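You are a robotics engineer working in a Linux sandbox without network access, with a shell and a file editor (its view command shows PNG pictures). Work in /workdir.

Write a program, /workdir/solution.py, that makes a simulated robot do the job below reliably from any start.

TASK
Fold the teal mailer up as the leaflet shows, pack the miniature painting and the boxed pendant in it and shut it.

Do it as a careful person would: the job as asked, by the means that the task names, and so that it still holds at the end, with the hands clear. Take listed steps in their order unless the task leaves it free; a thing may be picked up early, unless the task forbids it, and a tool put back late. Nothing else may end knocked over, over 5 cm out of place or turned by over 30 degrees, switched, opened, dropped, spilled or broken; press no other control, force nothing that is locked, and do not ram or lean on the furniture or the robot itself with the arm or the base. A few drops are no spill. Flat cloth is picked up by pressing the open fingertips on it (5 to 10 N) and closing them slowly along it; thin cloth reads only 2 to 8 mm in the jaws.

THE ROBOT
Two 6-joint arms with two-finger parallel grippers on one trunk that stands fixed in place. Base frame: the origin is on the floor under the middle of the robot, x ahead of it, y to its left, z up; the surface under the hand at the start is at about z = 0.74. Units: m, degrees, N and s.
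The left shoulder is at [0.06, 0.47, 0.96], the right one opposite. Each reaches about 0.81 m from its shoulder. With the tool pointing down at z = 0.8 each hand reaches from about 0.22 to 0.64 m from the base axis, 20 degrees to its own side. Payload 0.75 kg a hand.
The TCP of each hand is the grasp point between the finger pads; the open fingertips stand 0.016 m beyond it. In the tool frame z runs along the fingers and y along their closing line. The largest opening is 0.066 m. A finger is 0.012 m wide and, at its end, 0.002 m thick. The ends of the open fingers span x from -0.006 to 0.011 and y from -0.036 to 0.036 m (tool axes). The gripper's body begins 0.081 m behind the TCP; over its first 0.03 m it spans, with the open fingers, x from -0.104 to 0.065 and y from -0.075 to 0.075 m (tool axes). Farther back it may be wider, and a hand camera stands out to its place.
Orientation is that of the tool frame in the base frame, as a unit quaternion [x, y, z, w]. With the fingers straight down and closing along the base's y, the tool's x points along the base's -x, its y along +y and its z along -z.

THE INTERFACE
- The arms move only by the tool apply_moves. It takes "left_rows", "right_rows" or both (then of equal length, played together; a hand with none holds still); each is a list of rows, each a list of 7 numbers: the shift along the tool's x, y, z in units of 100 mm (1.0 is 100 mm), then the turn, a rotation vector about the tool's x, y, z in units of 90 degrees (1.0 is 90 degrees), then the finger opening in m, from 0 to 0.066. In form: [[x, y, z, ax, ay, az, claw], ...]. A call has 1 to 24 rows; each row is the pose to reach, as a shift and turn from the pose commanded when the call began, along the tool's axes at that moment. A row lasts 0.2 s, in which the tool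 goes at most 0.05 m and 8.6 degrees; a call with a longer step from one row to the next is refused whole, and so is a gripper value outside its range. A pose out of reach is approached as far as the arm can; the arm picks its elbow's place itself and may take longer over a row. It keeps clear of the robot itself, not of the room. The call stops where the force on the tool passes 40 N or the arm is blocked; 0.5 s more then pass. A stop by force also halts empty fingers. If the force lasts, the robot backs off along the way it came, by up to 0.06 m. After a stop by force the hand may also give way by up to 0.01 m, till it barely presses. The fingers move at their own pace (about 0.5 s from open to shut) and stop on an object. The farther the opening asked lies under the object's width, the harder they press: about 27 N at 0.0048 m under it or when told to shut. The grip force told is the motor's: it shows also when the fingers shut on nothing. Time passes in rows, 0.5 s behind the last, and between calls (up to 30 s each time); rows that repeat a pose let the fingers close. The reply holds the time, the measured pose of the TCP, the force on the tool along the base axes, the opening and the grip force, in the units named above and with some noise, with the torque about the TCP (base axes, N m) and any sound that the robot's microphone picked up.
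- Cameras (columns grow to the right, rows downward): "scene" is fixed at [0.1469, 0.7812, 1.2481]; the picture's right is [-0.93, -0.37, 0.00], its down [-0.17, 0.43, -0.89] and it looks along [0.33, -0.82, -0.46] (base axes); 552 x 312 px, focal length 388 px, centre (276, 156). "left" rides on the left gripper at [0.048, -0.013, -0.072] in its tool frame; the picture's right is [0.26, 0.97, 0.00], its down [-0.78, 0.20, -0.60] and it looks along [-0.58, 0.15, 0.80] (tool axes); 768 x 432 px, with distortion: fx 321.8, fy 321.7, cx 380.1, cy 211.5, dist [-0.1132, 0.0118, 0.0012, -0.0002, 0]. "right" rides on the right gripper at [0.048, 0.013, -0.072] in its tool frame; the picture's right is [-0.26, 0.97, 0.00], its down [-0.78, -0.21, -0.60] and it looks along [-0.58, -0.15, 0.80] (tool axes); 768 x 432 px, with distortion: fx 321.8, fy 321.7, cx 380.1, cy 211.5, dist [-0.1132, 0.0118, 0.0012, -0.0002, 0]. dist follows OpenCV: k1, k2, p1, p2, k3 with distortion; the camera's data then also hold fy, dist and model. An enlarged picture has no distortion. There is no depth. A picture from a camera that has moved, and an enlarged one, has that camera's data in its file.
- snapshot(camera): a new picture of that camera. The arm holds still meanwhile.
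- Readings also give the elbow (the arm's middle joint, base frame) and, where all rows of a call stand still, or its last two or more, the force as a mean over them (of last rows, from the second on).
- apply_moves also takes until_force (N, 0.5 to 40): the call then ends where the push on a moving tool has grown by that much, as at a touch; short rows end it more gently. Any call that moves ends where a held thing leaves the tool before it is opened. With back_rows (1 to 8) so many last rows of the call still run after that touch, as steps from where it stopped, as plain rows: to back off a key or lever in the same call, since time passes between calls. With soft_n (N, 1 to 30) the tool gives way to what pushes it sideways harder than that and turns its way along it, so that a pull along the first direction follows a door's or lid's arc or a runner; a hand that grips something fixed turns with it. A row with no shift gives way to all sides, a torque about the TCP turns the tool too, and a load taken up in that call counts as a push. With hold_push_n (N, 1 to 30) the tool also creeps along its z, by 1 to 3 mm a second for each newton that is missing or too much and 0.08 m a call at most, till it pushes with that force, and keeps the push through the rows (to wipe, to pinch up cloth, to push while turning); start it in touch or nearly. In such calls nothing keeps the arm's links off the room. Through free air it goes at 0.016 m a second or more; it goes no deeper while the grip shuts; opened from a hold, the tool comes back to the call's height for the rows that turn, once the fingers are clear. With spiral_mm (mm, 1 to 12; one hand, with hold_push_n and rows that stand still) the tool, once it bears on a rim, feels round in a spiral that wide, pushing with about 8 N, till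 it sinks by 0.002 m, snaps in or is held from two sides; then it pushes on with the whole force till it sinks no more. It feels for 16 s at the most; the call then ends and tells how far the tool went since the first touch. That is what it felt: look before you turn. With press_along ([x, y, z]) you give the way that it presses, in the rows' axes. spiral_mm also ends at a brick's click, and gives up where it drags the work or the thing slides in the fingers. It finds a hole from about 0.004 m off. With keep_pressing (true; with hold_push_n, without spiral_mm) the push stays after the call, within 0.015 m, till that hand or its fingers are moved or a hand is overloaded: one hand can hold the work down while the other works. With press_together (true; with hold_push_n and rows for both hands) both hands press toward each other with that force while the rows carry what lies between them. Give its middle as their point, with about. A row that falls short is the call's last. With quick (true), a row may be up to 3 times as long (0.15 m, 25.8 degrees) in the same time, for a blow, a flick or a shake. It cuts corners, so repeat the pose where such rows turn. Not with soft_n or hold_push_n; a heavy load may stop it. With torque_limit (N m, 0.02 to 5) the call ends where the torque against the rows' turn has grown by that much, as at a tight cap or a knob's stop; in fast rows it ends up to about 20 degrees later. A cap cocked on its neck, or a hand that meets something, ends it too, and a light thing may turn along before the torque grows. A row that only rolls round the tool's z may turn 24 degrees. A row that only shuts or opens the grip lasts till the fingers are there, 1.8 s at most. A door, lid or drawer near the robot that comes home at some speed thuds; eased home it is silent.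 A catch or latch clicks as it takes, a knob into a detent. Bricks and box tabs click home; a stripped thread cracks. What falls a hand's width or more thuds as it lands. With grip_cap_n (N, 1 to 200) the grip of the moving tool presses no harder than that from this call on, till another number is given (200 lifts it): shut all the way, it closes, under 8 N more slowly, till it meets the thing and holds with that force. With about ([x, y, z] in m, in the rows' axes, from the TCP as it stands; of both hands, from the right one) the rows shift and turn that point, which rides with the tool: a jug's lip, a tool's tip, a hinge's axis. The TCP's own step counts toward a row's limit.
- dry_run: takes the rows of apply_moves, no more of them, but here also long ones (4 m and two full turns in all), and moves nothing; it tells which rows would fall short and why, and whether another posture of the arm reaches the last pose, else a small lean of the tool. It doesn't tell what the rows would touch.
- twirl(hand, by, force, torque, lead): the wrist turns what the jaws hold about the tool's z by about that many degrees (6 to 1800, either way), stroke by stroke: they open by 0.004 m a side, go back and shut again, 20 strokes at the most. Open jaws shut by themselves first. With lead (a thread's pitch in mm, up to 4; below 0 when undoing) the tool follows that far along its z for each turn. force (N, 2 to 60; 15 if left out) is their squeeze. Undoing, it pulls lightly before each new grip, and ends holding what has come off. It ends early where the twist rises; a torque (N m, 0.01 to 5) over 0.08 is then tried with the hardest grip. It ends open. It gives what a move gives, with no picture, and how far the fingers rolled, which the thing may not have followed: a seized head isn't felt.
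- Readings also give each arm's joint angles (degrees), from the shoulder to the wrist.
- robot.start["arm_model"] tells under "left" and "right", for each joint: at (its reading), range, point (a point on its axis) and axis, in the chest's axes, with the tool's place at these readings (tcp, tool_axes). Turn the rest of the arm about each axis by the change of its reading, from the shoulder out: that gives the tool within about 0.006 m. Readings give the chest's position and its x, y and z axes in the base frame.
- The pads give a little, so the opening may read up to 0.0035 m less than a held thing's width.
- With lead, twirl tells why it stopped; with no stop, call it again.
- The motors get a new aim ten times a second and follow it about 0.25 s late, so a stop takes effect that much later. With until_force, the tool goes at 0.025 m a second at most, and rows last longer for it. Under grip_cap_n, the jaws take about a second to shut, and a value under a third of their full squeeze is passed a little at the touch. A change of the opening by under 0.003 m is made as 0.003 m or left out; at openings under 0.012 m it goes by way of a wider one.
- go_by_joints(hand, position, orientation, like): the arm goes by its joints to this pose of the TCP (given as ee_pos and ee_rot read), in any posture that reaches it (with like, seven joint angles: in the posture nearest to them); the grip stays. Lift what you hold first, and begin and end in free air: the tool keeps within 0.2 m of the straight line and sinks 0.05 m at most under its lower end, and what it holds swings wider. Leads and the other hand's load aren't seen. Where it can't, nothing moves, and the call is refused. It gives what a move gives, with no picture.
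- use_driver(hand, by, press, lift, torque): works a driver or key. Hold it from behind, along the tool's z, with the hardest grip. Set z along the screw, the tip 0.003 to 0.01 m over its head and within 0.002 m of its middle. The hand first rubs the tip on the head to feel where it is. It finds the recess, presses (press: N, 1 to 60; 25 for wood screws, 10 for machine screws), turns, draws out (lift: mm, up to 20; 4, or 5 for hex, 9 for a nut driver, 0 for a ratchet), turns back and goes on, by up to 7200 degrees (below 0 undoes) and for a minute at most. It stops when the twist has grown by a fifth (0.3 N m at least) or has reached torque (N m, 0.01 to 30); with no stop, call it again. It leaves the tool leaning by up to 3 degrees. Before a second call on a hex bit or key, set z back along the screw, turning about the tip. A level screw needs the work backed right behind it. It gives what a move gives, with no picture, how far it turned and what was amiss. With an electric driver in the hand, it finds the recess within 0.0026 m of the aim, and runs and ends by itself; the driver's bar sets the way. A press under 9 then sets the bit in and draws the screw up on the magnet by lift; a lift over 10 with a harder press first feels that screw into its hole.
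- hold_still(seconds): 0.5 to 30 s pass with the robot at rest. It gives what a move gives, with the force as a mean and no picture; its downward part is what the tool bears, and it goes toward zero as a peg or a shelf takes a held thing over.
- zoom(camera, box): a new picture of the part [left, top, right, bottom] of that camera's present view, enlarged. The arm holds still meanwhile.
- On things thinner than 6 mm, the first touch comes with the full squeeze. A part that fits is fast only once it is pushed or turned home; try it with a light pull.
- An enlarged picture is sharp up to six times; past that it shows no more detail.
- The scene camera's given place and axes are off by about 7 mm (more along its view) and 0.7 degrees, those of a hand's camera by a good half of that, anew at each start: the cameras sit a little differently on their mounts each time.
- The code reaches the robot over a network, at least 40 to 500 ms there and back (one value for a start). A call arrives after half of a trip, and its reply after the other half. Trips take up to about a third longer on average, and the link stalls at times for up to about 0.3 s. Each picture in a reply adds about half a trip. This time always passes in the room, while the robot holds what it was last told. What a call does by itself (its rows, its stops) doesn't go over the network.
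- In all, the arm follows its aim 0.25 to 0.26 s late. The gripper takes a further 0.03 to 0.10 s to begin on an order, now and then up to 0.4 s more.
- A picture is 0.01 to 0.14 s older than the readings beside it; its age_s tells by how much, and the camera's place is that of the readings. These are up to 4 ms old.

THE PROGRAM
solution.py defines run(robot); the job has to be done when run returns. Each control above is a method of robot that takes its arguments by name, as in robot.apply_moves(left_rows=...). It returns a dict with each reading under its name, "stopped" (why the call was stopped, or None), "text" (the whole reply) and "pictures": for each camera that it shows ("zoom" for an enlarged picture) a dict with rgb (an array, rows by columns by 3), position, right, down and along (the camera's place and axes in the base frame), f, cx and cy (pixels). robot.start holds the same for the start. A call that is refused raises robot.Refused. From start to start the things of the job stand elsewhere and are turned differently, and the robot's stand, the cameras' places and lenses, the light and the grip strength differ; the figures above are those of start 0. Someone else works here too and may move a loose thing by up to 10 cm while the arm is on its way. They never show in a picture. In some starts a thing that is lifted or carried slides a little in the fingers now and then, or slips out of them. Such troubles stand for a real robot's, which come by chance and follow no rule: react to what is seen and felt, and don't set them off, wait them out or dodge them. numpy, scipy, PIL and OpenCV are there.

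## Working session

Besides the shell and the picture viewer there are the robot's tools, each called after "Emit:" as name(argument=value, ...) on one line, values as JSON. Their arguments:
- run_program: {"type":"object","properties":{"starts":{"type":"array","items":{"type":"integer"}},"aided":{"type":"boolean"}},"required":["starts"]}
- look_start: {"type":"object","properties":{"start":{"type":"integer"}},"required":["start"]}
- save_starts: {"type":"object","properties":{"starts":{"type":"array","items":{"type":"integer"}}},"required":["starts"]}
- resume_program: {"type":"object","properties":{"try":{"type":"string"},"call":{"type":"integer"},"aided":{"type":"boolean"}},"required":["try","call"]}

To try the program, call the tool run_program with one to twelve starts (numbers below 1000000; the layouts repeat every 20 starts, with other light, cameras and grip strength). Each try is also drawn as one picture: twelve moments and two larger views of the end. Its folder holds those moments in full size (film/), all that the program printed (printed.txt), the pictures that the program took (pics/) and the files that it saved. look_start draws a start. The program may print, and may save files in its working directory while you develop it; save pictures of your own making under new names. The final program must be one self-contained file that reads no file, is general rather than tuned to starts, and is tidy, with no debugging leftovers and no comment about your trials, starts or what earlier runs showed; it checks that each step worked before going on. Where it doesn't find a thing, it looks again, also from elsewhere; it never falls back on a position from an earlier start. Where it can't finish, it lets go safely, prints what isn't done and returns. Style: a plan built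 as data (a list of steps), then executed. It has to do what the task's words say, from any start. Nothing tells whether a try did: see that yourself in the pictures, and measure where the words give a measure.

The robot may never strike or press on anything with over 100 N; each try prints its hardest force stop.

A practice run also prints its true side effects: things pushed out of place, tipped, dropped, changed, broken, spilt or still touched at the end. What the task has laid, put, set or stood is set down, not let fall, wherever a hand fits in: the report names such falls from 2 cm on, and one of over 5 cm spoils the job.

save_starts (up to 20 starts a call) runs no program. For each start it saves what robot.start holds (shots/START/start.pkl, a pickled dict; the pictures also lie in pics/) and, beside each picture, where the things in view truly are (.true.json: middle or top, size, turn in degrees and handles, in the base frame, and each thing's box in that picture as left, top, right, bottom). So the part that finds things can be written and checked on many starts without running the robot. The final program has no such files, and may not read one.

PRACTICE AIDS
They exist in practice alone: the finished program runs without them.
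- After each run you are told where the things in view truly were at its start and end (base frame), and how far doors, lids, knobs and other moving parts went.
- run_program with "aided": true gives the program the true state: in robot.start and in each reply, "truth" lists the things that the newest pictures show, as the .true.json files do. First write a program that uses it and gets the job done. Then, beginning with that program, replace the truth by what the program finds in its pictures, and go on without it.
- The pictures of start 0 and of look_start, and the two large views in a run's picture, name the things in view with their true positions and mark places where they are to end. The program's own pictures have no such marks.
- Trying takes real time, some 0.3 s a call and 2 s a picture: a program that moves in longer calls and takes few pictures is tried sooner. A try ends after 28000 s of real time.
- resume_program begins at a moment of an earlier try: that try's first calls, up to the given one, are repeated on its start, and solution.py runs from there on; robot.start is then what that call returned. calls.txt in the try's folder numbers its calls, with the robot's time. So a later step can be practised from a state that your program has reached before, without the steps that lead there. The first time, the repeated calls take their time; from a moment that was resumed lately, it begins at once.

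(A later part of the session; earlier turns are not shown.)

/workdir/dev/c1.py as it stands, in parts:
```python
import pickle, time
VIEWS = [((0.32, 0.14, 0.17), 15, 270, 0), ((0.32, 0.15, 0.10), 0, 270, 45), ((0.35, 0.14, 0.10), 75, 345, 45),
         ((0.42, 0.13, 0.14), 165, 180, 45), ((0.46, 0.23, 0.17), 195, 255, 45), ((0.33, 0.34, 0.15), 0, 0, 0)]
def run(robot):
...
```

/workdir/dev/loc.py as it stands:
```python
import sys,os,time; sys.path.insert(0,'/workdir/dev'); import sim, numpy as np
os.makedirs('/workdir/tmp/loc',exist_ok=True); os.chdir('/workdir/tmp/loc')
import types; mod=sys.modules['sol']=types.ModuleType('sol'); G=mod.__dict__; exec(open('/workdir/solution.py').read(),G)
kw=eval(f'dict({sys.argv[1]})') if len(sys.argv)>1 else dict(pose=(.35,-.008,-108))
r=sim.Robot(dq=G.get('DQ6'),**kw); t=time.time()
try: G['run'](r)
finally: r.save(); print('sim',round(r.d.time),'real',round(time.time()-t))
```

```bash
cd /workdir; sed -i 's/((0.42, 0.13, 0.14), 165/((0.42, 0.16, 0.14), 165/' dev/c1.py; cat dev/core.py dev/c1.py > solution.py; python3 dev/loc.py "pose=(.36,0,-91)"; sed -n '/def report/,/def draw/p' dev/sim.py; grep -n "near" dev/sim.py | head
```

```text
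    0 touch [] near [] 
    1 touch [] near [] 
    2 touch [] near [] 
    3 touch [] near ['left d405|right d405 -0'] 
    4 touch [] near [] 
    5 touch [] near [] 
sim 39 real 6
    def report(s,tag=''):
        n=sorted((v,k) for k,v in s.near.items() if k[0]!='~')
        print('   ',tag,'touch',[k[1:] for k in s.near if k[0]=='~'],'near',[f'{k} {v*1000:.0f}' for v,k in n[:5]],{k:round(v,2) for k,v in s.lim.items()} or ''); s.near={}; s.lim={}
    def reply(s):
        d=s.d; r={'clock':d.time,'stopped':None,'text':'','pictures':{}}
        for h in SG:
            p,R=fk(h,d.qpos[s.ji[h]]-s.dq[h]); r[h+'_ee_pos']=p; r[h+'_ee_rot']=Rot.from_matrix(R).as_quat(); r[h+'_finger_gap']=2*d.joint(h+'f1').qpos[0]
            F=np.zeros(3); w=np.zeros(6)
            for i,c in enumerate(d.contact):
                for sg,g in((-1,c.geom1),(1,c.geom2)):
                    if s.names[g].startswith(h) and s.m.geom_contype[g]>1: mujoco.mj_contactForce(s.m,d,i,w); F+=sg*c.frame.reshape(3,3).T@w[:3]
            r[h+'_force']=F; r[h+'_grasp_force']=max(0,-d.actuator(h+'g').force[0]/2)
        T=[]
        for n,k in(('teal mailer','base'),('miniature painting',)*2,('boxed pendant',)*2):
            R=d.body(k).xmat.reshape(3,3); T.append(dict(name=n,centre=d.body(k).xpos.round(4).tolist(),yaw=round(np.degrees(np.arctan2(R[1,0],R[0,0])),1),tilt=round(np.degrees(np.arccos(min(1,R[2,2]))))))
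        r['truth']=T+[dict(name='teal mailer '+k,now=round(np.degrees(d.qpos[i]),1)) for k,i in zip(PAN,s.qa)]
        return r
    def apply_moves(s,left_rows=None,right_rows=None,**kw):
        for h,r in(('left',left_rows),('right',right_rows)):
            if r and 'grip_cap_n' in kw: s.m.actuator(h+'g').forcerange[0]=-2*min(27,kw['grip_cap_n'])
        rows={h:r for h,r in(('left',left_rows),('right',right_rows)) if r}; base={h:fk(h,s.cmd[h]) for h in rows}
        for k in range(len(next(iter(rows.values())))):
            to={}
            for h in rows:
                w=np.array(rows[h][k]); p,R=base[h]; q=ik(h,p+R@w[:3]/10,R@Rot.from_rotvec(w[3:6]*np.pi/2).as_matrix()); to[h]=q; s.g[h]=w[6]
                p0,R0=fk(h,s.cmd[h]); p1,R1=fk(h,q)
                if np.linalg.norm(p1-p0)>.0501 or np.degrees(Rot.from_matrix(R0.T@R1).magnitude())>8.61: raise Refused('step too long')
                if not 0<=w[6]<=.066: raise Refused('gap')
                wd=np.linalg.norm(p1-R1[:,2]*HAND-shoulder(h)); D=np.degrees(q)
                for n,v,bad in(('reach',wd,wd>.59),('q5',abs(D[5]),abs(D[5])>168),('q3',abs(D[3]),abs(D[3])>168),('-q4',-D[4],D[4]<17),('q4',D[4],D[4]>120),('q2',D[2],D[2]>175)):
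                    if bad: s.lim[h[0]+' '+n]=max(s.lim.get(h[0]+' '+n,-999),float(v))
            for t in range(1,11):
                for h in rows:
                    q=s.cmd[h]+(to[h]-s.cmd[h])*t/10; s.d.ctrl[s.ai[h]]=q+s.dq[h]-lagmid(q); s.d.actuator(h+'g').ctrl=s.g[h]/2-(.001 if s.g[h]==0 else 0)
                s.step(10)
            s.cmd.update(to); s.watch()
        s.step(200); s.watch(); return s.reply()
    def hold_still(s,seconds): s.step(int(seconds*500)); return s.reply()
    def snapshot(s,camera): return s.reply()
    def zoom(s,camera,box): return s.reply()
    def draw(s,tag=''):
74:        s.qa=np.array([m.joint(k).qposadr[0] for k in PAN]); s.near={}; s.frames=[]; s.latched=set(); s.lim={}
102:                if x<.0199 and x!=0: k=s.names[i]+'|'+s.names[j]; s.near[k]=min(s.near.get(k,1),x)
106:            if 'finger' in a and 'finger' not in b: s.near['~'+a.split()[0][0]+':'+b]=0
108:        n=sorted((v,k) for k,v in s.near.items() if k[0]!='~')
109:        print('   ',tag,'touch',[k[1:] for k in s.near if k[0]=='~'],'near',[f'{k} {v*1000:.0f}' for v,k in n[:5]],{k:round(v,2) for k,v in s.lim.items()} or ''); s.near={}; s.lim={}
```

```bash
cd /workdir; grep -n "d405" dev/sim.py | cut -c1-300; sed -i 's/((0.42, 0.16, 0.14), 165/((0.42, 0.19, 0.14), 165/; s/((0.35, 0.14, 0.10), 75/((0.35, 0.19, 0.10), 75/' dev/c1.py; cat dev/core.py dev/c1.py > solution.py; python3 dev/loc.py "pose=(.36,0,-91)"
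```

```text
63:        {box("rail",(-.03,.025),(-.075,.075),(-.111,-.081))}{box("motor",(-.035,.035),(-.035,.035),(-.2,-.11))}{box("d405",(-.104,-.03),(-.022,.022),(-.14,-.088))}{box("cam",(.03,.065),(cy-.018,cy+.018),(-.1,-.062))}{fin}</body></body></body></body></body></body>'''
85:        hand=[i for i,n in enumerate(names) if n.split()[-1] in('rail','motor','d405','cam','forearm','finger1','finger-1')]
    0 touch [] near [] 
    1 touch [] near [] 
    2 touch [] near [] 
    3 touch [] near [] 
    4 touch [] near [] 
    5 touch [] near [] 
sim 39 real 6
```

Emit:
run_program(starts=[2,4,9,10,13,17], aided=true)

```text
start 2: the program ran to its end; ended at 42 s after 24 calls; force stops 0; side effects: none; picture: runs/047_start2/film.png
truly, at the start (base frame, m): teal mailer middle [0.333, 0.111, 0.741], turned -152.0 degrees; miniature painting middle [0.349, 0.415, 0.748], turned -75.0 degrees; teal mailer inside top [0.335, 0.108, 0.743], turned -152.0 degrees; boxed pendant middle [0.291, -0.186, 0.749], turned -80.0 degrees; teal mailer right back ear middle [0.276, -0.009, 0.741], turned to 0.0 degrees (shut 90.0, open 0.0); teal mailer right lid wing middle [0.322, -0.077, 0.741], turned to 0.0 degrees (shut 90.0, open 0.0); teal mailer right outer wall middle [0.229, 0.056, 0.741], turned to -0.0 degrees (shut 90.0, open 0.0); teal mailer back wall middle [0.372, 0.04, 0.741], turned to -0.0 degrees (shut 90.0, open 0.0); teal mailer right wall top middle [0.2, 0.041, 0.741], turned to -0.0 degrees (shut 90.0, open 0.0); teal mailer right inner wall middle [0.172, 0.026, 0.741], turned to -0.0 degrees (shut 90.0, open 0.0); teal mailer lid middle [0.409, -0.03, 0.741], turned to -0.0 degrees (shut 90.0, open 0.0); teal mailer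 left front ear middle [0.391, 0.232, 0.741], turned to -0.0 degrees (shut 90.0, open 0.0); teal mailer right front ear middle [0.201, 0.131, 0.741], turned to -0.0 degrees (shut 90.0, open 0.0); teal mailer tuck flap middle [0.444, -0.097, 0.741], turned to -0.0 degrees (shut 90.0, open 0.0); teal mailer front wall middle [0.296, 0.183, 0.741], turned to 0.0 degrees (shut 90.0, open 0.0); teal mailer left back ear middle [0.466, 0.091, 0.741], turned to 0.0 degrees (shut 90.0, open 0.0)
truly, at the end (base frame, m): teal mailer middle [0.333, 0.111, 0.741], turned -152.0 degrees; miniature painting middle [0.349, 0.415, 0.748], turned -75.0 degrees; teal mailer inside top [0.335, 0.108, 0.743], turned -152.0 degrees; boxed pendant middle [0.291, -0.186, 0.749], turned -80.0 degrees; teal mailer left front ear middle [0.391, 0.232, 0.741], turned to -0.0 degrees (shut 90.0, open 0.0); teal mailer front wall middle [0.296, 0.183, 0.741], turned to 0.0 degrees (shut 90.0, open 0.0); teal mailer left outer wall middle [0.438, 0.167, 0.741], turned to -0.0 degrees (shut 90.0, open 0.0); teal mailer left wall top middle [0.467, 0.182, 0.741], turned to -0.0 degrees (shut 90.0, open 0.0); teal mailer left inner wall middle [0.495, 0.197, 0.741], turned to -0.0 degrees (shut 90.0, open 0.0); teal mailer right front ear middle [0.201, 0.131, 0.741], turned to -0.0 degrees (shut 90.0, open 0.0); teal mailer right lid wing middle [0.322, -0.077, 0.741], turned to 0.0 degrees (shut 90.0, open 0.0); teal mailer tuck flap middle [0.444, -0.097, 0.741], turned to -0.0 degrees (shut 90.0, open 0.0); teal mailer left back ear middle [0.466, 0.091, 0.741], turned to 0.0 degrees (shut 90.0, open 0.0); teal mailer right outer wall middle [0.229, 0.056, 0.741], turned to -0.0 degrees (shut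 90.0, open 0.0); teal mailer back wall middle [0.372, 0.04, 0.741], turned to -0.0 degrees (shut 90.0, open 0.0); teal mailer lid middle [0.409, -0.03, 0.741], turned to -0.0 degrees (shut 90.0, open 0.0)
truly, parts that move: teal mailer right back ear turns from 90 (shut) to 0 (open) degrees: 0 at the start, 0 to 0 on the way, 0 at the end; teal mailer right lid wing turns from 90 (shut) to 0 (open) degrees: 0 at the start, 0 to 0 on the way, 0 at the end; teal mailer right outer wall turns from 90 (shut) to 0 (open) degrees: -0 at the start, -0 to -0 on the way, -0 at the end; teal mailer back wall turns from 90 (shut) to 0 (open) degrees: -0 at the start, -0 to -0 on the way, -0 at the end; teal mailer right wall top turns from 90 (shut) to 0 (open) degrees: -0 at the start, -0 to -0 on the way, -0 at the end; teal mailer right inner wall turns from 90 (shut) to 0 (open) degrees: -0 at the start, -0 to -0 on the way, -0 at the end; teal mailer lid turns from 90 (shut) to 0 (open) degrees: -0 at the start, -0 to -0 on the way, -0 at the end; teal mailer left front ear turns from 90 (shut) to 0 (open) degrees: -0 at the start, -0 to -0 on the way, -0 at the end
5740 5802

start 4: the program ran to its end; ended at 43 s after 24 calls; force stops 0; side effects: none; picture: runs/047_start4/film.png
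truly, at the start (base frame, m): teal mailer middle [0.333, 0.064, 0.741], turned -120.0 degrees; miniature painting middle [0.298, 0.366, 0.748], turned -100.0 degrees; teal mailer inside top [0.337, 0.062, 0.743], turned -120.0 degrees; boxed pendant middle [0.301, -0.199, 0.749], turned -90.0 degrees; teal mailer right back ear middle [0.347, -0.069, 0.741], turned to 0.0 degrees (shut 90.0, open 0.0); teal mailer right outer wall middle [0.273, -0.038, 0.741], turned to -0.0 degrees (shut 90.0, open 0.0); teal mailer right wall top middle [0.257, -0.066, 0.741], turned to -0.0 degrees (shut 90.0, open 0.0); teal mailer right lid wing middle [0.422, -0.102, 0.741], turned to 0.0 degrees (shut 90.0, open 0.0); teal mailer back wall middle [0.403, 0.023, 0.741], turned to -0.0 degrees (shut 90.0, open 0.0); teal mailer left inner wall middle [0.426, 0.222, 0.741], turned to -0.0 degrees (shut 90.0, open 0.0); teal mailer right inner wall middle [0.241, -0.093, 0.741], turned to -0.0 degrees (shut 90.0, open 0.0); teal mailer left wall top middle [0.409, 0.194, 0.741], turned to -0.0 degrees (shut 90.0, open 0.0); teal mailer lid middle [0.472, -0.017, 0.741], turned to -0.0 degrees (shut 90.0, open 0.0); teal mailer left outer wall middle [0.393, 0.166, 0.741], turned to -0.0 degrees (shut 90.0, open 0.0); teal mailer right front ear middle [0.21, 0.012, 0.741], turned to -0.0 degrees (shut 90.0, open 0.0); teal mailer left front ear middle [0.319, 0.197, 0.741], turned to -0.0 degrees (shut 90.0, open 0.0)
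truly, at the end (base frame, m): teal mailer middle [0.333, 0.064, 0.741], turned -120.0 degrees; miniature painting middle [0.298, 0.366, 0.748], turned -100.0 degrees; teal mailer inside top [0.337, 0.062, 0.743], turned -120.0 degrees; boxed pendant middle [0.301, -0.199, 0.749], turned -90.0 degrees; teal mailer left front ear middle [0.319, 0.197, 0.741], turned to -0.0 degrees (shut 90.0, open 0.0); teal mailer left inner wall middle [0.426, 0.222, 0.741], turned to -0.0 degrees (shut 90.0, open 0.0); teal mailer left wall top middle [0.409, 0.194, 0.741], turned to -0.0 degrees (shut 90.0, open 0.0); teal mailer left outer wall middle [0.393, 0.166, 0.741], turned to -0.0 degrees (shut 90.0, open 0.0); teal mailer front wall middle [0.264, 0.105, 0.741], turned to 0.0 degrees (shut 90.0, open 0.0); teal mailer right lid wing middle [0.422, -0.102, 0.741], turned to 0.0 degrees (shut 90.0, open 0.0); teal mailer left back ear middle [0.456, 0.117, 0.741], turned to 0.0 degrees (shut 90.0, open 0.0); teal mailer right inner wall middle [0.241, -0.093, 0.741], turned to -0.0 degrees (shut 90.0, open 0.0); teal mailer right back ear middle [0.347, -0.069, 0.741], turned to 0.0 degrees (shut 90.0, open 0.0); teal mailer right wall top middle [0.257, -0.066, 0.741], turned to -0.0 degrees (shut 90.0, open 0.0); teal mailer right outer wall middle [0.273, -0.038, 0.741], turned to -0.0 degrees (shut 90.0, open 0.0); teal mailer back wall middle [0.403, 0.023, 0.741], turned to -0.0 degrees (shut 90.0, open 0.0)
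truly, parts that move: teal mailer right back ear turns from 90 (shut) to 0 (open) degrees: 0 at the start, 0 to 0 on the way, 0 at the end; teal mailer right outer wall turns from 90 (shut) to 0 (open) degrees: -0 at the start, -0 to -0 on the way, -0 at the end; teal mailer right wall top turns from 90 (shut) to 0 (open) degrees: -0 at the start, -0 to -0 on the way, -0 at the end; teal mailer right lid wing turns from 90 (shut) to 0 (open) degrees: 0 at the start, 0 to 0 on the way, 0 at the end; teal mailer back wall turns from 90 (shut) to 0 (open) degrees: -0 at the start, -0 to -0 on the way, -0 at the end; teal mailer left inner wall turns from 90 (shut) to 0 (open) degrees: -0 at the start, -0 to -0 on the way, -0 at the end; teal mailer right inner wall turns from 90 (shut) to 0 (open) degrees: -0 at the start, -0 to -0 on the way, -0 at the end; teal mailer left wall top turns from 90 (shut) to 0 (open) degrees: -0 at the start, -0 to -0 on the way, -0 at the end
5740 5806

start 9: the program ran to its end; ended at 46 s after 24 calls; force stops 0; side effects: none; picture: runs/047_start9/film.png
truly, at the start (base frame, m): teal mailer middle [0.411, -0.153, 0.741], turned -110.0 degrees; miniature painting middle [0.462, 0.229, 0.748], turned -60.0 degrees; teal mailer inside top [0.415, -0.154, 0.743], turned -110.0 degrees; boxed pendant middle [0.402, -0.389, 0.749], turned -125.0 degrees; teal mailer right wall top middle [0.36, -0.294, 0.741], turned to -0.0 degrees (shut 90.0, open 0.0); teal mailer right inner wall middle [0.349, -0.325, 0.741], turned to -0.0 degrees (shut 90.0, open 0.0); teal mailer right outer wall middle [0.371, -0.264, 0.741], turned to -0.0 degrees (shut 90.0, open 0.0); teal mailer right back ear middle [0.449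, -0.281, 0.741], turned to 0.0 degrees (shut 90.0, open 0.0); teal mailer right front ear middle [0.3, -0.227, 0.741], turned to -0.0 degrees (shut 90.0, open 0.0); teal mailer right lid wing middle [0.529, -0.3, 0.741], turned to 0.0 degrees (shut 90.0, open 0.0); teal mailer front wall middle [0.335, -0.125, 0.741], turned to 0.0 degrees (shut 90.0, open 0.0); teal mailer back wall middle [0.487, -0.18, 0.741], turned to -0.0 degrees (shut 90.0, open 0.0); teal mailer lid middle [0.562, -0.207, 0.741], turned to -0.0 degrees (shut 90.0, open 0.0); teal mailer left front ear middle [0.373, -0.025, 0.741], turned to -0.0 degrees (shut 90.0, open 0.0); teal mailer left outer wall middle [0.451, -0.042, 0.741], turned to -0.0 degrees (shut 90.0, open 0.0); teal mailer left back ear middle [0.522, -0.079, 0.741], turned to 0.0 degrees (shut 90.0, open 0.0)
truly, at the end (base frame, m): teal mailer middle [0.411, -0.153, 0.741], turned -110.0 degrees; miniature painting middle [0.462, 0.229, 0.748], turned -60.0 degrees; teal mailer inside top [0.415, -0.154, 0.743], turned -110.0 degrees; boxed pendant middle [0.402, -0.389, 0.749], turned -125.0 degrees; teal mailer right inner wall middle [0.349, -0.325, 0.741], turned to -0.0 degrees (shut 90.0, open 0.0); teal mailer right wall top middle [0.36, -0.294, 0.741], turned to -0.0 degrees (shut 90.0, open 0.0); teal mailer right outer wall middle [0.371, -0.264, 0.741], turned to -0.0 degrees (shut 90.0, open 0.0); teal mailer right front ear middle [0.3, -0.227, 0.741], turned to -0.0 degrees (shut 90.0, open 0.0); teal mailer right back ear middle [0.449, -0.281, 0.741], turned to 0.0 degrees (shut 90.0, open 0.0); teal mailer right lid wing middle [0.529, -0.3, 0.741], turned to 0.0 degrees (shut 90.0, open 0.0); teal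 mailer front wall middle [0.335, -0.125, 0.741], turned to 0.0 degrees (shut 90.0, open 0.0); teal mailer back wall middle [0.487, -0.18, 0.741], turned to -0.0 degrees (shut 90.0, open 0.0); teal mailer lid middle [0.562, -0.207, 0.741], turned to -0.0 degrees (shut 90.0, open 0.0); teal mailer tuck flap middle [0.633, -0.233, 0.741], turned to -0.0 degrees (shut 90.0, open 0.0); teal mailer left front ear middle [0.373, -0.025, 0.741], turned to -0.0 degrees (shut 90.0, open 0.0); teal mailer left outer wall middle [0.451, -0.042, 0.741], turned to -0.0 degrees (shut 90.0, open 0.0)
truly, parts that move: teal mailer right wall top turns from 90 (shut) to 0 (open) degrees: -0 at the start, -0 to -0 on the way, -0 at the end; teal mailer right inner wall turns from 90 (shut) to 0 (open) degrees: -0 at the start, -0 to -0 on the way, -0 at the end; teal mailer right outer wall turns from 90 (shut) to 0 (open) degrees: -0 at the start, -0 to -0 on the way, -0 at the end; teal mailer right back ear turns from 90 (shut) to 0 (open) degrees: 0 at the start, 0 to 0 on the way, 0 at the end; teal mailer right front ear turns from 90 (shut) to 0 (open) degrees: -0 at the start, -0 to -0 on the way, -0 at the end; teal mailer right lid wing turns from 90 (shut) to 0 (open) degrees: 0 at the start, 0 to 0 on the way, 0 at the end; teal mailer front wall turns from 90 (shut) to 0 (open) degrees: 0 at the start, 0 to 0 on the way, 0 at the end; teal mailer back wall turns from 90 (shut) to 0 (open) degrees: -0 at the start, -0 to -0 on the way, -0 at the end
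5739 5809

start 10: the program ran to its end; ended at 43 s after 24 calls; force stops 0; side effects: none; picture: runs/047_start10/film.png
truly, at the start (base frame, m): teal mailer middle [0.296, -0.008, 0.741], turned -97.0 degrees; miniature painting middle [0.332, 0.334, 0.748], turned -101.0 degrees; teal mailer inside top [0.3, -0.009, 0.743], turned -97.0 degrees; boxed pendant middle [0.293, -0.285, 0.749], turned -85.0 degrees; teal mailer right back ear middle [0.362, -0.124, 0.741], turned to 0.0 degrees (shut 90.0, open 0.0); teal mailer right outer wall middle [0.282, -0.125, 0.741], turned to -0.0 degrees (shut 90.0, open 0.0); teal mailer right wall top middle [0.278, -0.158, 0.741], turned to -0.0 degrees (shut 90.0, open 0.0); teal mailer back wall middle [0.376, -0.018, 0.741], turned to -0.0 degrees (shut 90.0, open 0.0); teal mailer right inner wall middle [0.274, -0.19, 0.741], turned to -0.0 degrees (shut 90.0, open 0.0); teal mailer right lid wing middle [0.443, -0.125, 0.741], turned to 0.0 degrees (shut 90.0, open 0.0); teal mailer right front ear middle [0.204, -0.105, 0.741], turned to -0.0 degrees (shut 90.0, open 0.0); teal mailer lid middle [0.455, -0.027, 0.741], turned to -0.0 degrees (shut 90.0, open 0.0); teal mailer front wall middle [0.215, 0.001, 0.741], turned to 0.0 degrees (shut 90.0, open 0.0); teal mailer left front ear middle [0.229, 0.108, 0.741], turned to -0.0 degrees (shut 90.0, open 0.0); teal mailer left outer wall middle [0.31, 0.109, 0.741], turned to -0.0 degrees (shut 90.0, open 0.0); teal mailer left wall top middle [0.314, 0.142, 0.741], turned to -0.0 degrees (shut 90.0, open 0.0)
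truly, at the end (base frame, m): teal mailer middle [0.296, -0.008, 0.741], turned -97.0 degrees; miniature painting middle [0.332, 0.334, 0.748], turned -101.0 degrees; teal mailer inside top [0.3, -0.009, 0.743], turned -97.0 degrees; boxed pendant middle [0.293, -0.285, 0.749], turned -85.0 degrees; teal mailer right inner wall middle [0.274, -0.19, 0.741], turned to -0.0 degrees (shut 90.0, open 0.0); teal mailer left inner wall middle [0.317, 0.173, 0.741], turned to -0.0 degrees (shut 90.0, open 0.0); teal mailer right wall top middle [0.278, -0.158, 0.741], turned to -0.0 degrees (shut 90.0, open 0.0); teal mailer left wall top middle [0.314, 0.142, 0.741], turned to -0.0 degrees (shut 90.0, open 0.0); teal mailer right back ear middle [0.362, -0.124, 0.741], turned to 0.0 degrees (shut 90.0, open 0.0); teal mailer right outer wall middle [0.282, -0.125, 0.741], turned to -0.0 degrees (shut 90.0, open 0.0); teal mailer left outer wall middle [0.31, 0.109, 0.741], turned to -0.0 degrees (shut 90.0, open 0.0); teal mailer right lid wing middle [0.443, -0.125, 0.741], turned to 0.0 degrees (shut 90.0, open 0.0); teal mailer left front ear middle [0.229, 0.108, 0.741], turned to -0.0 degrees (shut 90.0, open 0.0); teal mailer left back ear middle [0.387, 0.089, 0.741], turned to 0.0 degrees (shut 90.0, open 0.0); teal mailer right front ear middle [0.204, -0.105, 0.741], turned to -0.0 degrees (shut 90.0, open 0.0); teal mailer left lid wing middle [0.467, 0.07, 0.741], turned to 0.0 degrees (shut 90.0, open 0.0)
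truly, parts that move: teal mailer right back ear turns from 90 (shut) to 0 (open) degrees: 0 at the start, 0 to 0 on the way, 0 at the end; teal mailer right outer wall turns from 90 (shut) to 0 (open) degrees: -0 at the start, -0 to -0 on the way, -0 at the end; teal mailer right wall top turns from 90 (shut) to 0 (open) degrees: -0 at the start, -0 to -0 on the way, -0 at the end; teal mailer back wall turns from 90 (shut) to 0 (open) degrees: -0 at the start, -0 to -0 on the way, -0 at the end; teal mailer right inner wall turns from 90 (shut) to 0 (open) degrees: -0 at the start, -0 to -0 on the way, -0 at the end; teal mailer right lid wing turns from 90 (shut) to 0 (open) degrees: 0 at the start, 0 to 0 on the way, 0 at the end; teal mailer right front ear turns from 90 (shut) to 0 (open) degrees: -0 at the start, -0 to -0 on the way, -0 at the end; teal mailer lid turns from 90 (shut) to 0 (open) degrees: -0 at the start, -0 to -0 on the way, -0 at the end
5738 5803

start 13: the program ran to its end; ended at 44 s after 24 calls; force stops 0; side effects: none; picture: runs/047_start13/film.png
truly, at the start (base frame, m): teal mailer middle [0.329, -0.018, 0.741], turned -59.0 degrees; miniature painting middle [0.327, 0.28, 0.748], turned -91.0 degrees; teal mailer inside top [0.332, -0.015, 0.743], turned -59.0 degrees; boxed pendant middle [0.285, -0.382, 0.749], turned -101.0 degrees; teal mailer right inner wall middle [0.423, -0.174, 0.741], turned to -0.0 degrees (shut 90.0, open 0.0); teal mailer left back ear middle [0.341, 0.116, 0.741], turned to 0.0 degrees (shut 90.0, open 0.0); teal mailer right wall top middle [0.407, -0.147, 0.741], turned to -0.0 degrees (shut 90.0, open 0.0); teal mailer right front ear middle [0.316, -0.151, 0.741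], turned to -0.0 degrees (shut 90.0, open 0.0); teal mailer right outer wall middle [0.39, -0.119, 0.741], turned to -0.0 degrees (shut 90.0, open 0.0); teal mailer left outer wall middle [0.268, 0.083, 0.741], turned to -0.0 degrees (shut 90.0, open 0.0); teal mailer left wall top middle [0.251, 0.112, 0.741], turned to -0.0 degrees (shut 90.0, open 0.0); teal mailer back wall middle [0.398, 0.024, 0.741], turned to -0.0 degrees (shut 90.0, open 0.0); teal mailer left lid wing middle [0.415, 0.15, 0.741], turned to 0.0 degrees (shut 90.0, open 0.0); teal mailer left inner wall middle [0.234, 0.139, 0.741], turned to -0.0 degrees (shut 90.0, open 0.0); teal mailer lid middle [0.466, 0.065, 0.741], turned to -0.0 degrees (shut 90.0, open 0.0); teal mailer right back ear middle [0.453, -0.068, 0.741], turned to 0.0 degrees (shut 90.0, open 0.0)
truly, at the end (base frame, m): teal mailer middle [0.329, -0.018, 0.741], turned -59.0 degrees; miniature painting middle [0.327, 0.28, 0.748], turned -91.0 degrees; boxed pendant middle [0.285, -0.382, 0.749], turned -101.0 degrees; teal mailer right inner wall middle [0.423, -0.174, 0.741], turned to -0.0 degrees (shut 90.0, open 0.0); teal mailer right front ear middle [0.316, -0.151, 0.741], turned to -0.0 degrees (shut 90.0, open 0.0); teal mailer left lid wing middle [0.415, 0.15, 0.741], turned to 0.0 degrees (shut 90.0, open 0.0); teal mailer right wall top middle [0.407, -0.147, 0.741], turned to -0.0 degrees (shut 90.0, open 0.0); teal mailer left inner wall middle [0.234, 0.139, 0.741], turned to -0.0 degrees (shut 90.0, open 0.0); teal mailer left back ear middle [0.341, 0.116, 0.741], turned to 0.0 degrees (shut 90.0, open 0.0); teal mailer right outer wall middle [0.39, -0.119, 0.741], turned to -0.0 degrees (shut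 90.0, open 0.0); teal mailer left wall top middle [0.251, 0.112, 0.741], turned to -0.0 degrees (shut 90.0, open 0.0); teal mailer left outer wall middle [0.268, 0.083, 0.741], turned to -0.0 degrees (shut 90.0, open 0.0); teal mailer front wall middle [0.26, -0.059, 0.741], turned to 0.0 degrees (shut 90.0, open 0.0); teal mailer right back ear middle [0.453, -0.068, 0.741], turned to 0.0 degrees (shut 90.0, open 0.0); teal mailer lid middle [0.466, 0.065, 0.741], turned to -0.0 degrees (shut 90.0, open 0.0); teal mailer tuck flap middle [0.531, 0.105, 0.741], turned to -0.0 degrees (shut 90.0, open 0.0)
truly, parts that move: teal mailer right inner wall turns from 90 (shut) to 0 (open) degrees: -0 at the start, -0 to -0 on the way, -0 at the end; teal mailer left back ear turns from 90 (shut) to 0 (open) degrees: 0 at the start, 0 to 0 on the way, 0 at the end; teal mailer right wall top turns from 90 (shut) to 0 (open) degrees: -0 at the start, -0 to -0 on the way, -0 at the end; teal mailer right front ear turns from 90 (shut) to 0 (open) degrees: -0 at the start, -0 to -0 on the way, -0 at the end; teal mailer right outer wall turns from 90 (shut) to 0 (open) degrees: -0 at the start, -0 to -0 on the way, -0 at the end; teal mailer left outer wall turns from 90 (shut) to 0 (open) degrees: -0 at the start, -0 to -0 on the way, -0 at the end; teal mailer left wall top turns from 90 (shut) to 0 (open) degrees: -0 at the start, -0 to -0 on the way, -0 at the end; teal mailer back wall turns from 90 (shut) to 0 (open) degrees: -0 at the start, -0 to -0 on the way, -0 at the end
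5768 5848

start 17: the program ran to its end; ended at 47 s after 24 calls; force stops 0; side effects: none; picture: runs/047_start17/film.png
truly, at the start (base frame, m): teal mailer middle [0.461, 0.16, 0.741], turned -57.0 degrees; miniature painting middle [0.513, 0.411, 0.748], turned -79.0 degrees; teal mailer inside top [0.465, 0.163, 0.743], turned -57.0 degrees; boxed pendant middle [0.481, -0.19, 0.749], turned -57.0 degrees; teal mailer right front ear middle [0.454, 0.027, 0.741], turned to -0.0 degrees (shut 90.0, open 0.0); teal mailer left front ear middle [0.336, 0.206, 0.741], turned to -0.0 degrees (shut 90.0, open 0.0); teal mailer left wall top middle [0.378, 0.286, 0.741], turned to -0.0 degrees (shut 90.0, open 0.0); teal mailer left outer wall middle [0.397, 0.259, 0.741], turned to -0.0 degrees (shut 90.0, open 0.0); teal mailer left inner wall middle [0.361, 0.313, 0.741], turned to -0.0 degrees (shut 90.0, open 0.0); teal mailer front wall middle [0.394, 0.116, 0.741], turned to 0.0 degrees (shut 90.0, open 0.0); teal mailer left back ear middle [0.469, 0.294, 0.741], turned to 0.0 degrees (shut 90.0, open 0.0); teal mailer right outer wall middle [0.526, 0.062, 0.741], turned to -0.0 degrees (shut 90.0, open 0.0); teal mailer right wall top middle [0.545, 0.034, 0.741], turned to -0.0 degrees (shut 90.0, open 0.0); teal mailer right inner wall middle [0.562, 0.008, 0.741], turned to -0.0 degrees (shut 90.0, open 0.0); teal mailer back wall middle [0.529, 0.205, 0.741], turned to -0.0 degrees (shut 90.0, open 0.0); teal mailer left lid wing middle [0.541, 0.331, 0.741], turned to 0.0 degrees (shut 90.0, open 0.0)
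truly, at the end (base frame, m): teal mailer middle [0.461, 0.16, 0.741], turned -57.0 degrees; miniature painting middle [0.513, 0.411, 0.748], turned -79.0 degrees; teal mailer inside top [0.465, 0.163, 0.743], turned -57.0 degrees; boxed pendant middle [0.481, -0.19, 0.749], turned -57.0 degrees; teal mailer left inner wall middle [0.361, 0.313, 0.741], turned to -0.0 degrees (shut 90.0, open 0.0); teal mailer left wall top middle [0.378, 0.286, 0.741], turned to -0.0 degrees (shut 90.0, open 0.0); teal mailer left outer wall middle [0.397, 0.259, 0.741], turned to -0.0 degrees (shut 90.0, open 0.0); teal mailer left front ear middle [0.336, 0.206, 0.741], turned to -0.0 degrees (shut 90.0, open 0.0); teal mailer left back ear middle [0.469, 0.294, 0.741], turned to 0.0 degrees (shut 90.0, open 0.0); teal mailer left lid wing middle [0.541, 0.331, 0.741], turned to 0.0 degrees (shut 90.0, open 0.0); teal mailer front wall middle [0.394, 0.116, 0.741], turned to 0.0 degrees (shut 90.0, open 0.0); teal mailer back wall middle [0.529, 0.205, 0.741], turned to -0.0 degrees (shut 90.0, open 0.0); teal mailer lid middle [0.595, 0.249, 0.741], turned to -0.0 degrees (shut 90.0, open 0.0); teal mailer tuck flap middle [0.659, 0.29, 0.741], turned to -0.0 degrees (shut 90.0, open 0.0); teal mailer right front ear middle [0.454, 0.027, 0.741], turned to -0.0 degrees (shut 90.0, open 0.0); teal mailer right outer wall middle [0.526, 0.062, 0.741], turned to -0.0 degrees (shut 90.0, open 0.0)
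truly, parts that move: teal mailer right front ear turns from 90 (shut) to 0 (open) degrees: -0 at the start, -0 to -0 on the way, -0 at the end; teal mailer left front ear turns from 90 (shut) to 0 (open) degrees: -0 at the start, -0 to -0 on the way, -0 at the end; teal mailer left wall top turns from 90 (shut) to 0 (open) degrees: -0 at the start, -0 to -0 on the way, -0 at the end; teal mailer left outer wall turns from 90 (shut) to 0 (open) degrees: -0 at the start, -0 to -0 on the way, -0 at the end; teal mailer left inner wall turns from 90 (shut) to 0 (open) degrees: -0 at the start, -0 to -0 on the way, -0 at the end; teal mailer front wall turns from 90 (shut) to 0 (open) degrees: 0 at the start, 0 to 0 on the way, 0 at the end; teal mailer left back ear turns from 90 (shut) to 0 (open) degrees: 0 at the start, 0 to 0 on the way, 0 at the end; teal mailer right outer wall turns from 90 (shut) to 0 (open) degrees: -0 at the start, -0 to -0 on the way, -0 at the end
5773 5852
```

```bash
cd /workdir; tail -n2 runs/04[7-9]*/printed.txt runs/05*/printed.txt
```

```text
==> runs/047_start10/printed.txt <==
5738 5803

==> runs/047_start13/printed.txt <==
5768 5848

==> runs/047_start17/printed.txt <==
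5773 5852

==> runs/047_start2/printed.txt <==
5740 5802

==> runs/047_start4/printed.txt <==
5740 5806

==> runs/047_start9/printed.txt <==
5739 5809tail: cannot open 'runs/05*/printed.txt' for reading: No such file or directory
```

```bash
cd /workdir
python3 - <<'E'
import pickle,cv2,numpy as np
rows=[]
for s in (2,4,9,17):
    D=pickle.load(open(f'runs/047_start{s}/cal.pkl','rb'))['views']
    ims=[cv2.resize(D[i]['pic']['rgb'],(400,225),interpolation=cv2.INTER_AREA) for i in (1,2,5,6,9,10,12,13)]
    rows+= [np.hstack(ims[:4]),np.hstack(ims[4:])] if s in(2,9) else [np.hstack([ims[i] for i in (0,3,5,7)])]
cv2.imwrite('tmp/m.png',np.vstack(rows)[:,:,::-1])
print({k:(v if k!='rgb' else v.shape) for k,v in D[1]['pic'].items()}); print({k:(v if k!='rgb' else v.shape) for k,v in D[13]['pic'].items()}); print({k:v for k,v in D[1]['reply'].items() if k.startswith('right')})
print(D[1]['truth']['teal mailer'],D[1]['truth']['boxed pendant'],D[1]['truth']['miniature painting'])
E
```

```text
{'position': array([ 0.2724, -0.1404,  1.0006]), 'right': array([1.0e-04, 1.0e+00, 5.1e-03]), 'down': array([ 0.8018, -0.0032,  0.5976]), 'along': array([ 0.5976,  0.004 , -0.8018]), 'f': 321.8, 'cx': 380.1, 'cy': 211.5, 'fy': 321.7, 'dist': array([-0.1132,  0.0118,  0.0012, -0.0002,  0.    ]), 'model': 'radial', 'age_s': 0.032, 'rgb': (432, 768, 3)}
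{'position': array([ 0.5554, -0.765 ,  1.0922]), 'right': array([0.9955, 0.095 , 0.    ]), 'down': array([ 0.0259, -0.2715, -0.9621]), 'along': array([-0.0914,  0.9577, -0.2727]), 'f': 734.8, 'cx': 276.0, 'cy': 133.7, 'age_s': 0.087, 'rgb': (312, 552, 3)}
{'right_ee_pos': [0.3223, -0.1399, 0.9279], 'right_ee_rot': [-0.129, 0.992, 0.002, 0.002], 'right_force': [5.8, 9.2, -0.6], 'right_torque': [-0.15, 0.12, -0.03], 'right_finger_gap': 0.066, 'right_grasp_force': 0.2, 'right_joint angles': [51.5, 15.9, 0.0, 94.4, 0.1, 69.4, 36.6], 'right_elbow': [0.1467, -0.3611, 1.2318], "right joints allow a turn about the tool's z of": [140.0, -210.0]}
{'name': 'teal mailer', 'centre': [0.461, 0.16, 0.741], 'size': [0.176, 0.103, 0.003], 'yaw': -57.0, 'tilt': 0, 'foot_top_z': [0.74, 0.743]} {'name': 'boxed pendant', 'centre': [0.481, -0.19, 0.749], 'size': [0.052, 0.052, 0.018], 'yaw': -57.0, 'tilt': 0, 'foot_top_z': [0.74, 0.758]} {'name': 'miniature painting', 'centre': [0.513, 0.411, 0.748], 'size': [0.051, 0.076, 0.017], 'yaw': -79.0, 'tilt': 0, 'foot_top_z': [0.74, 0.757]}
```

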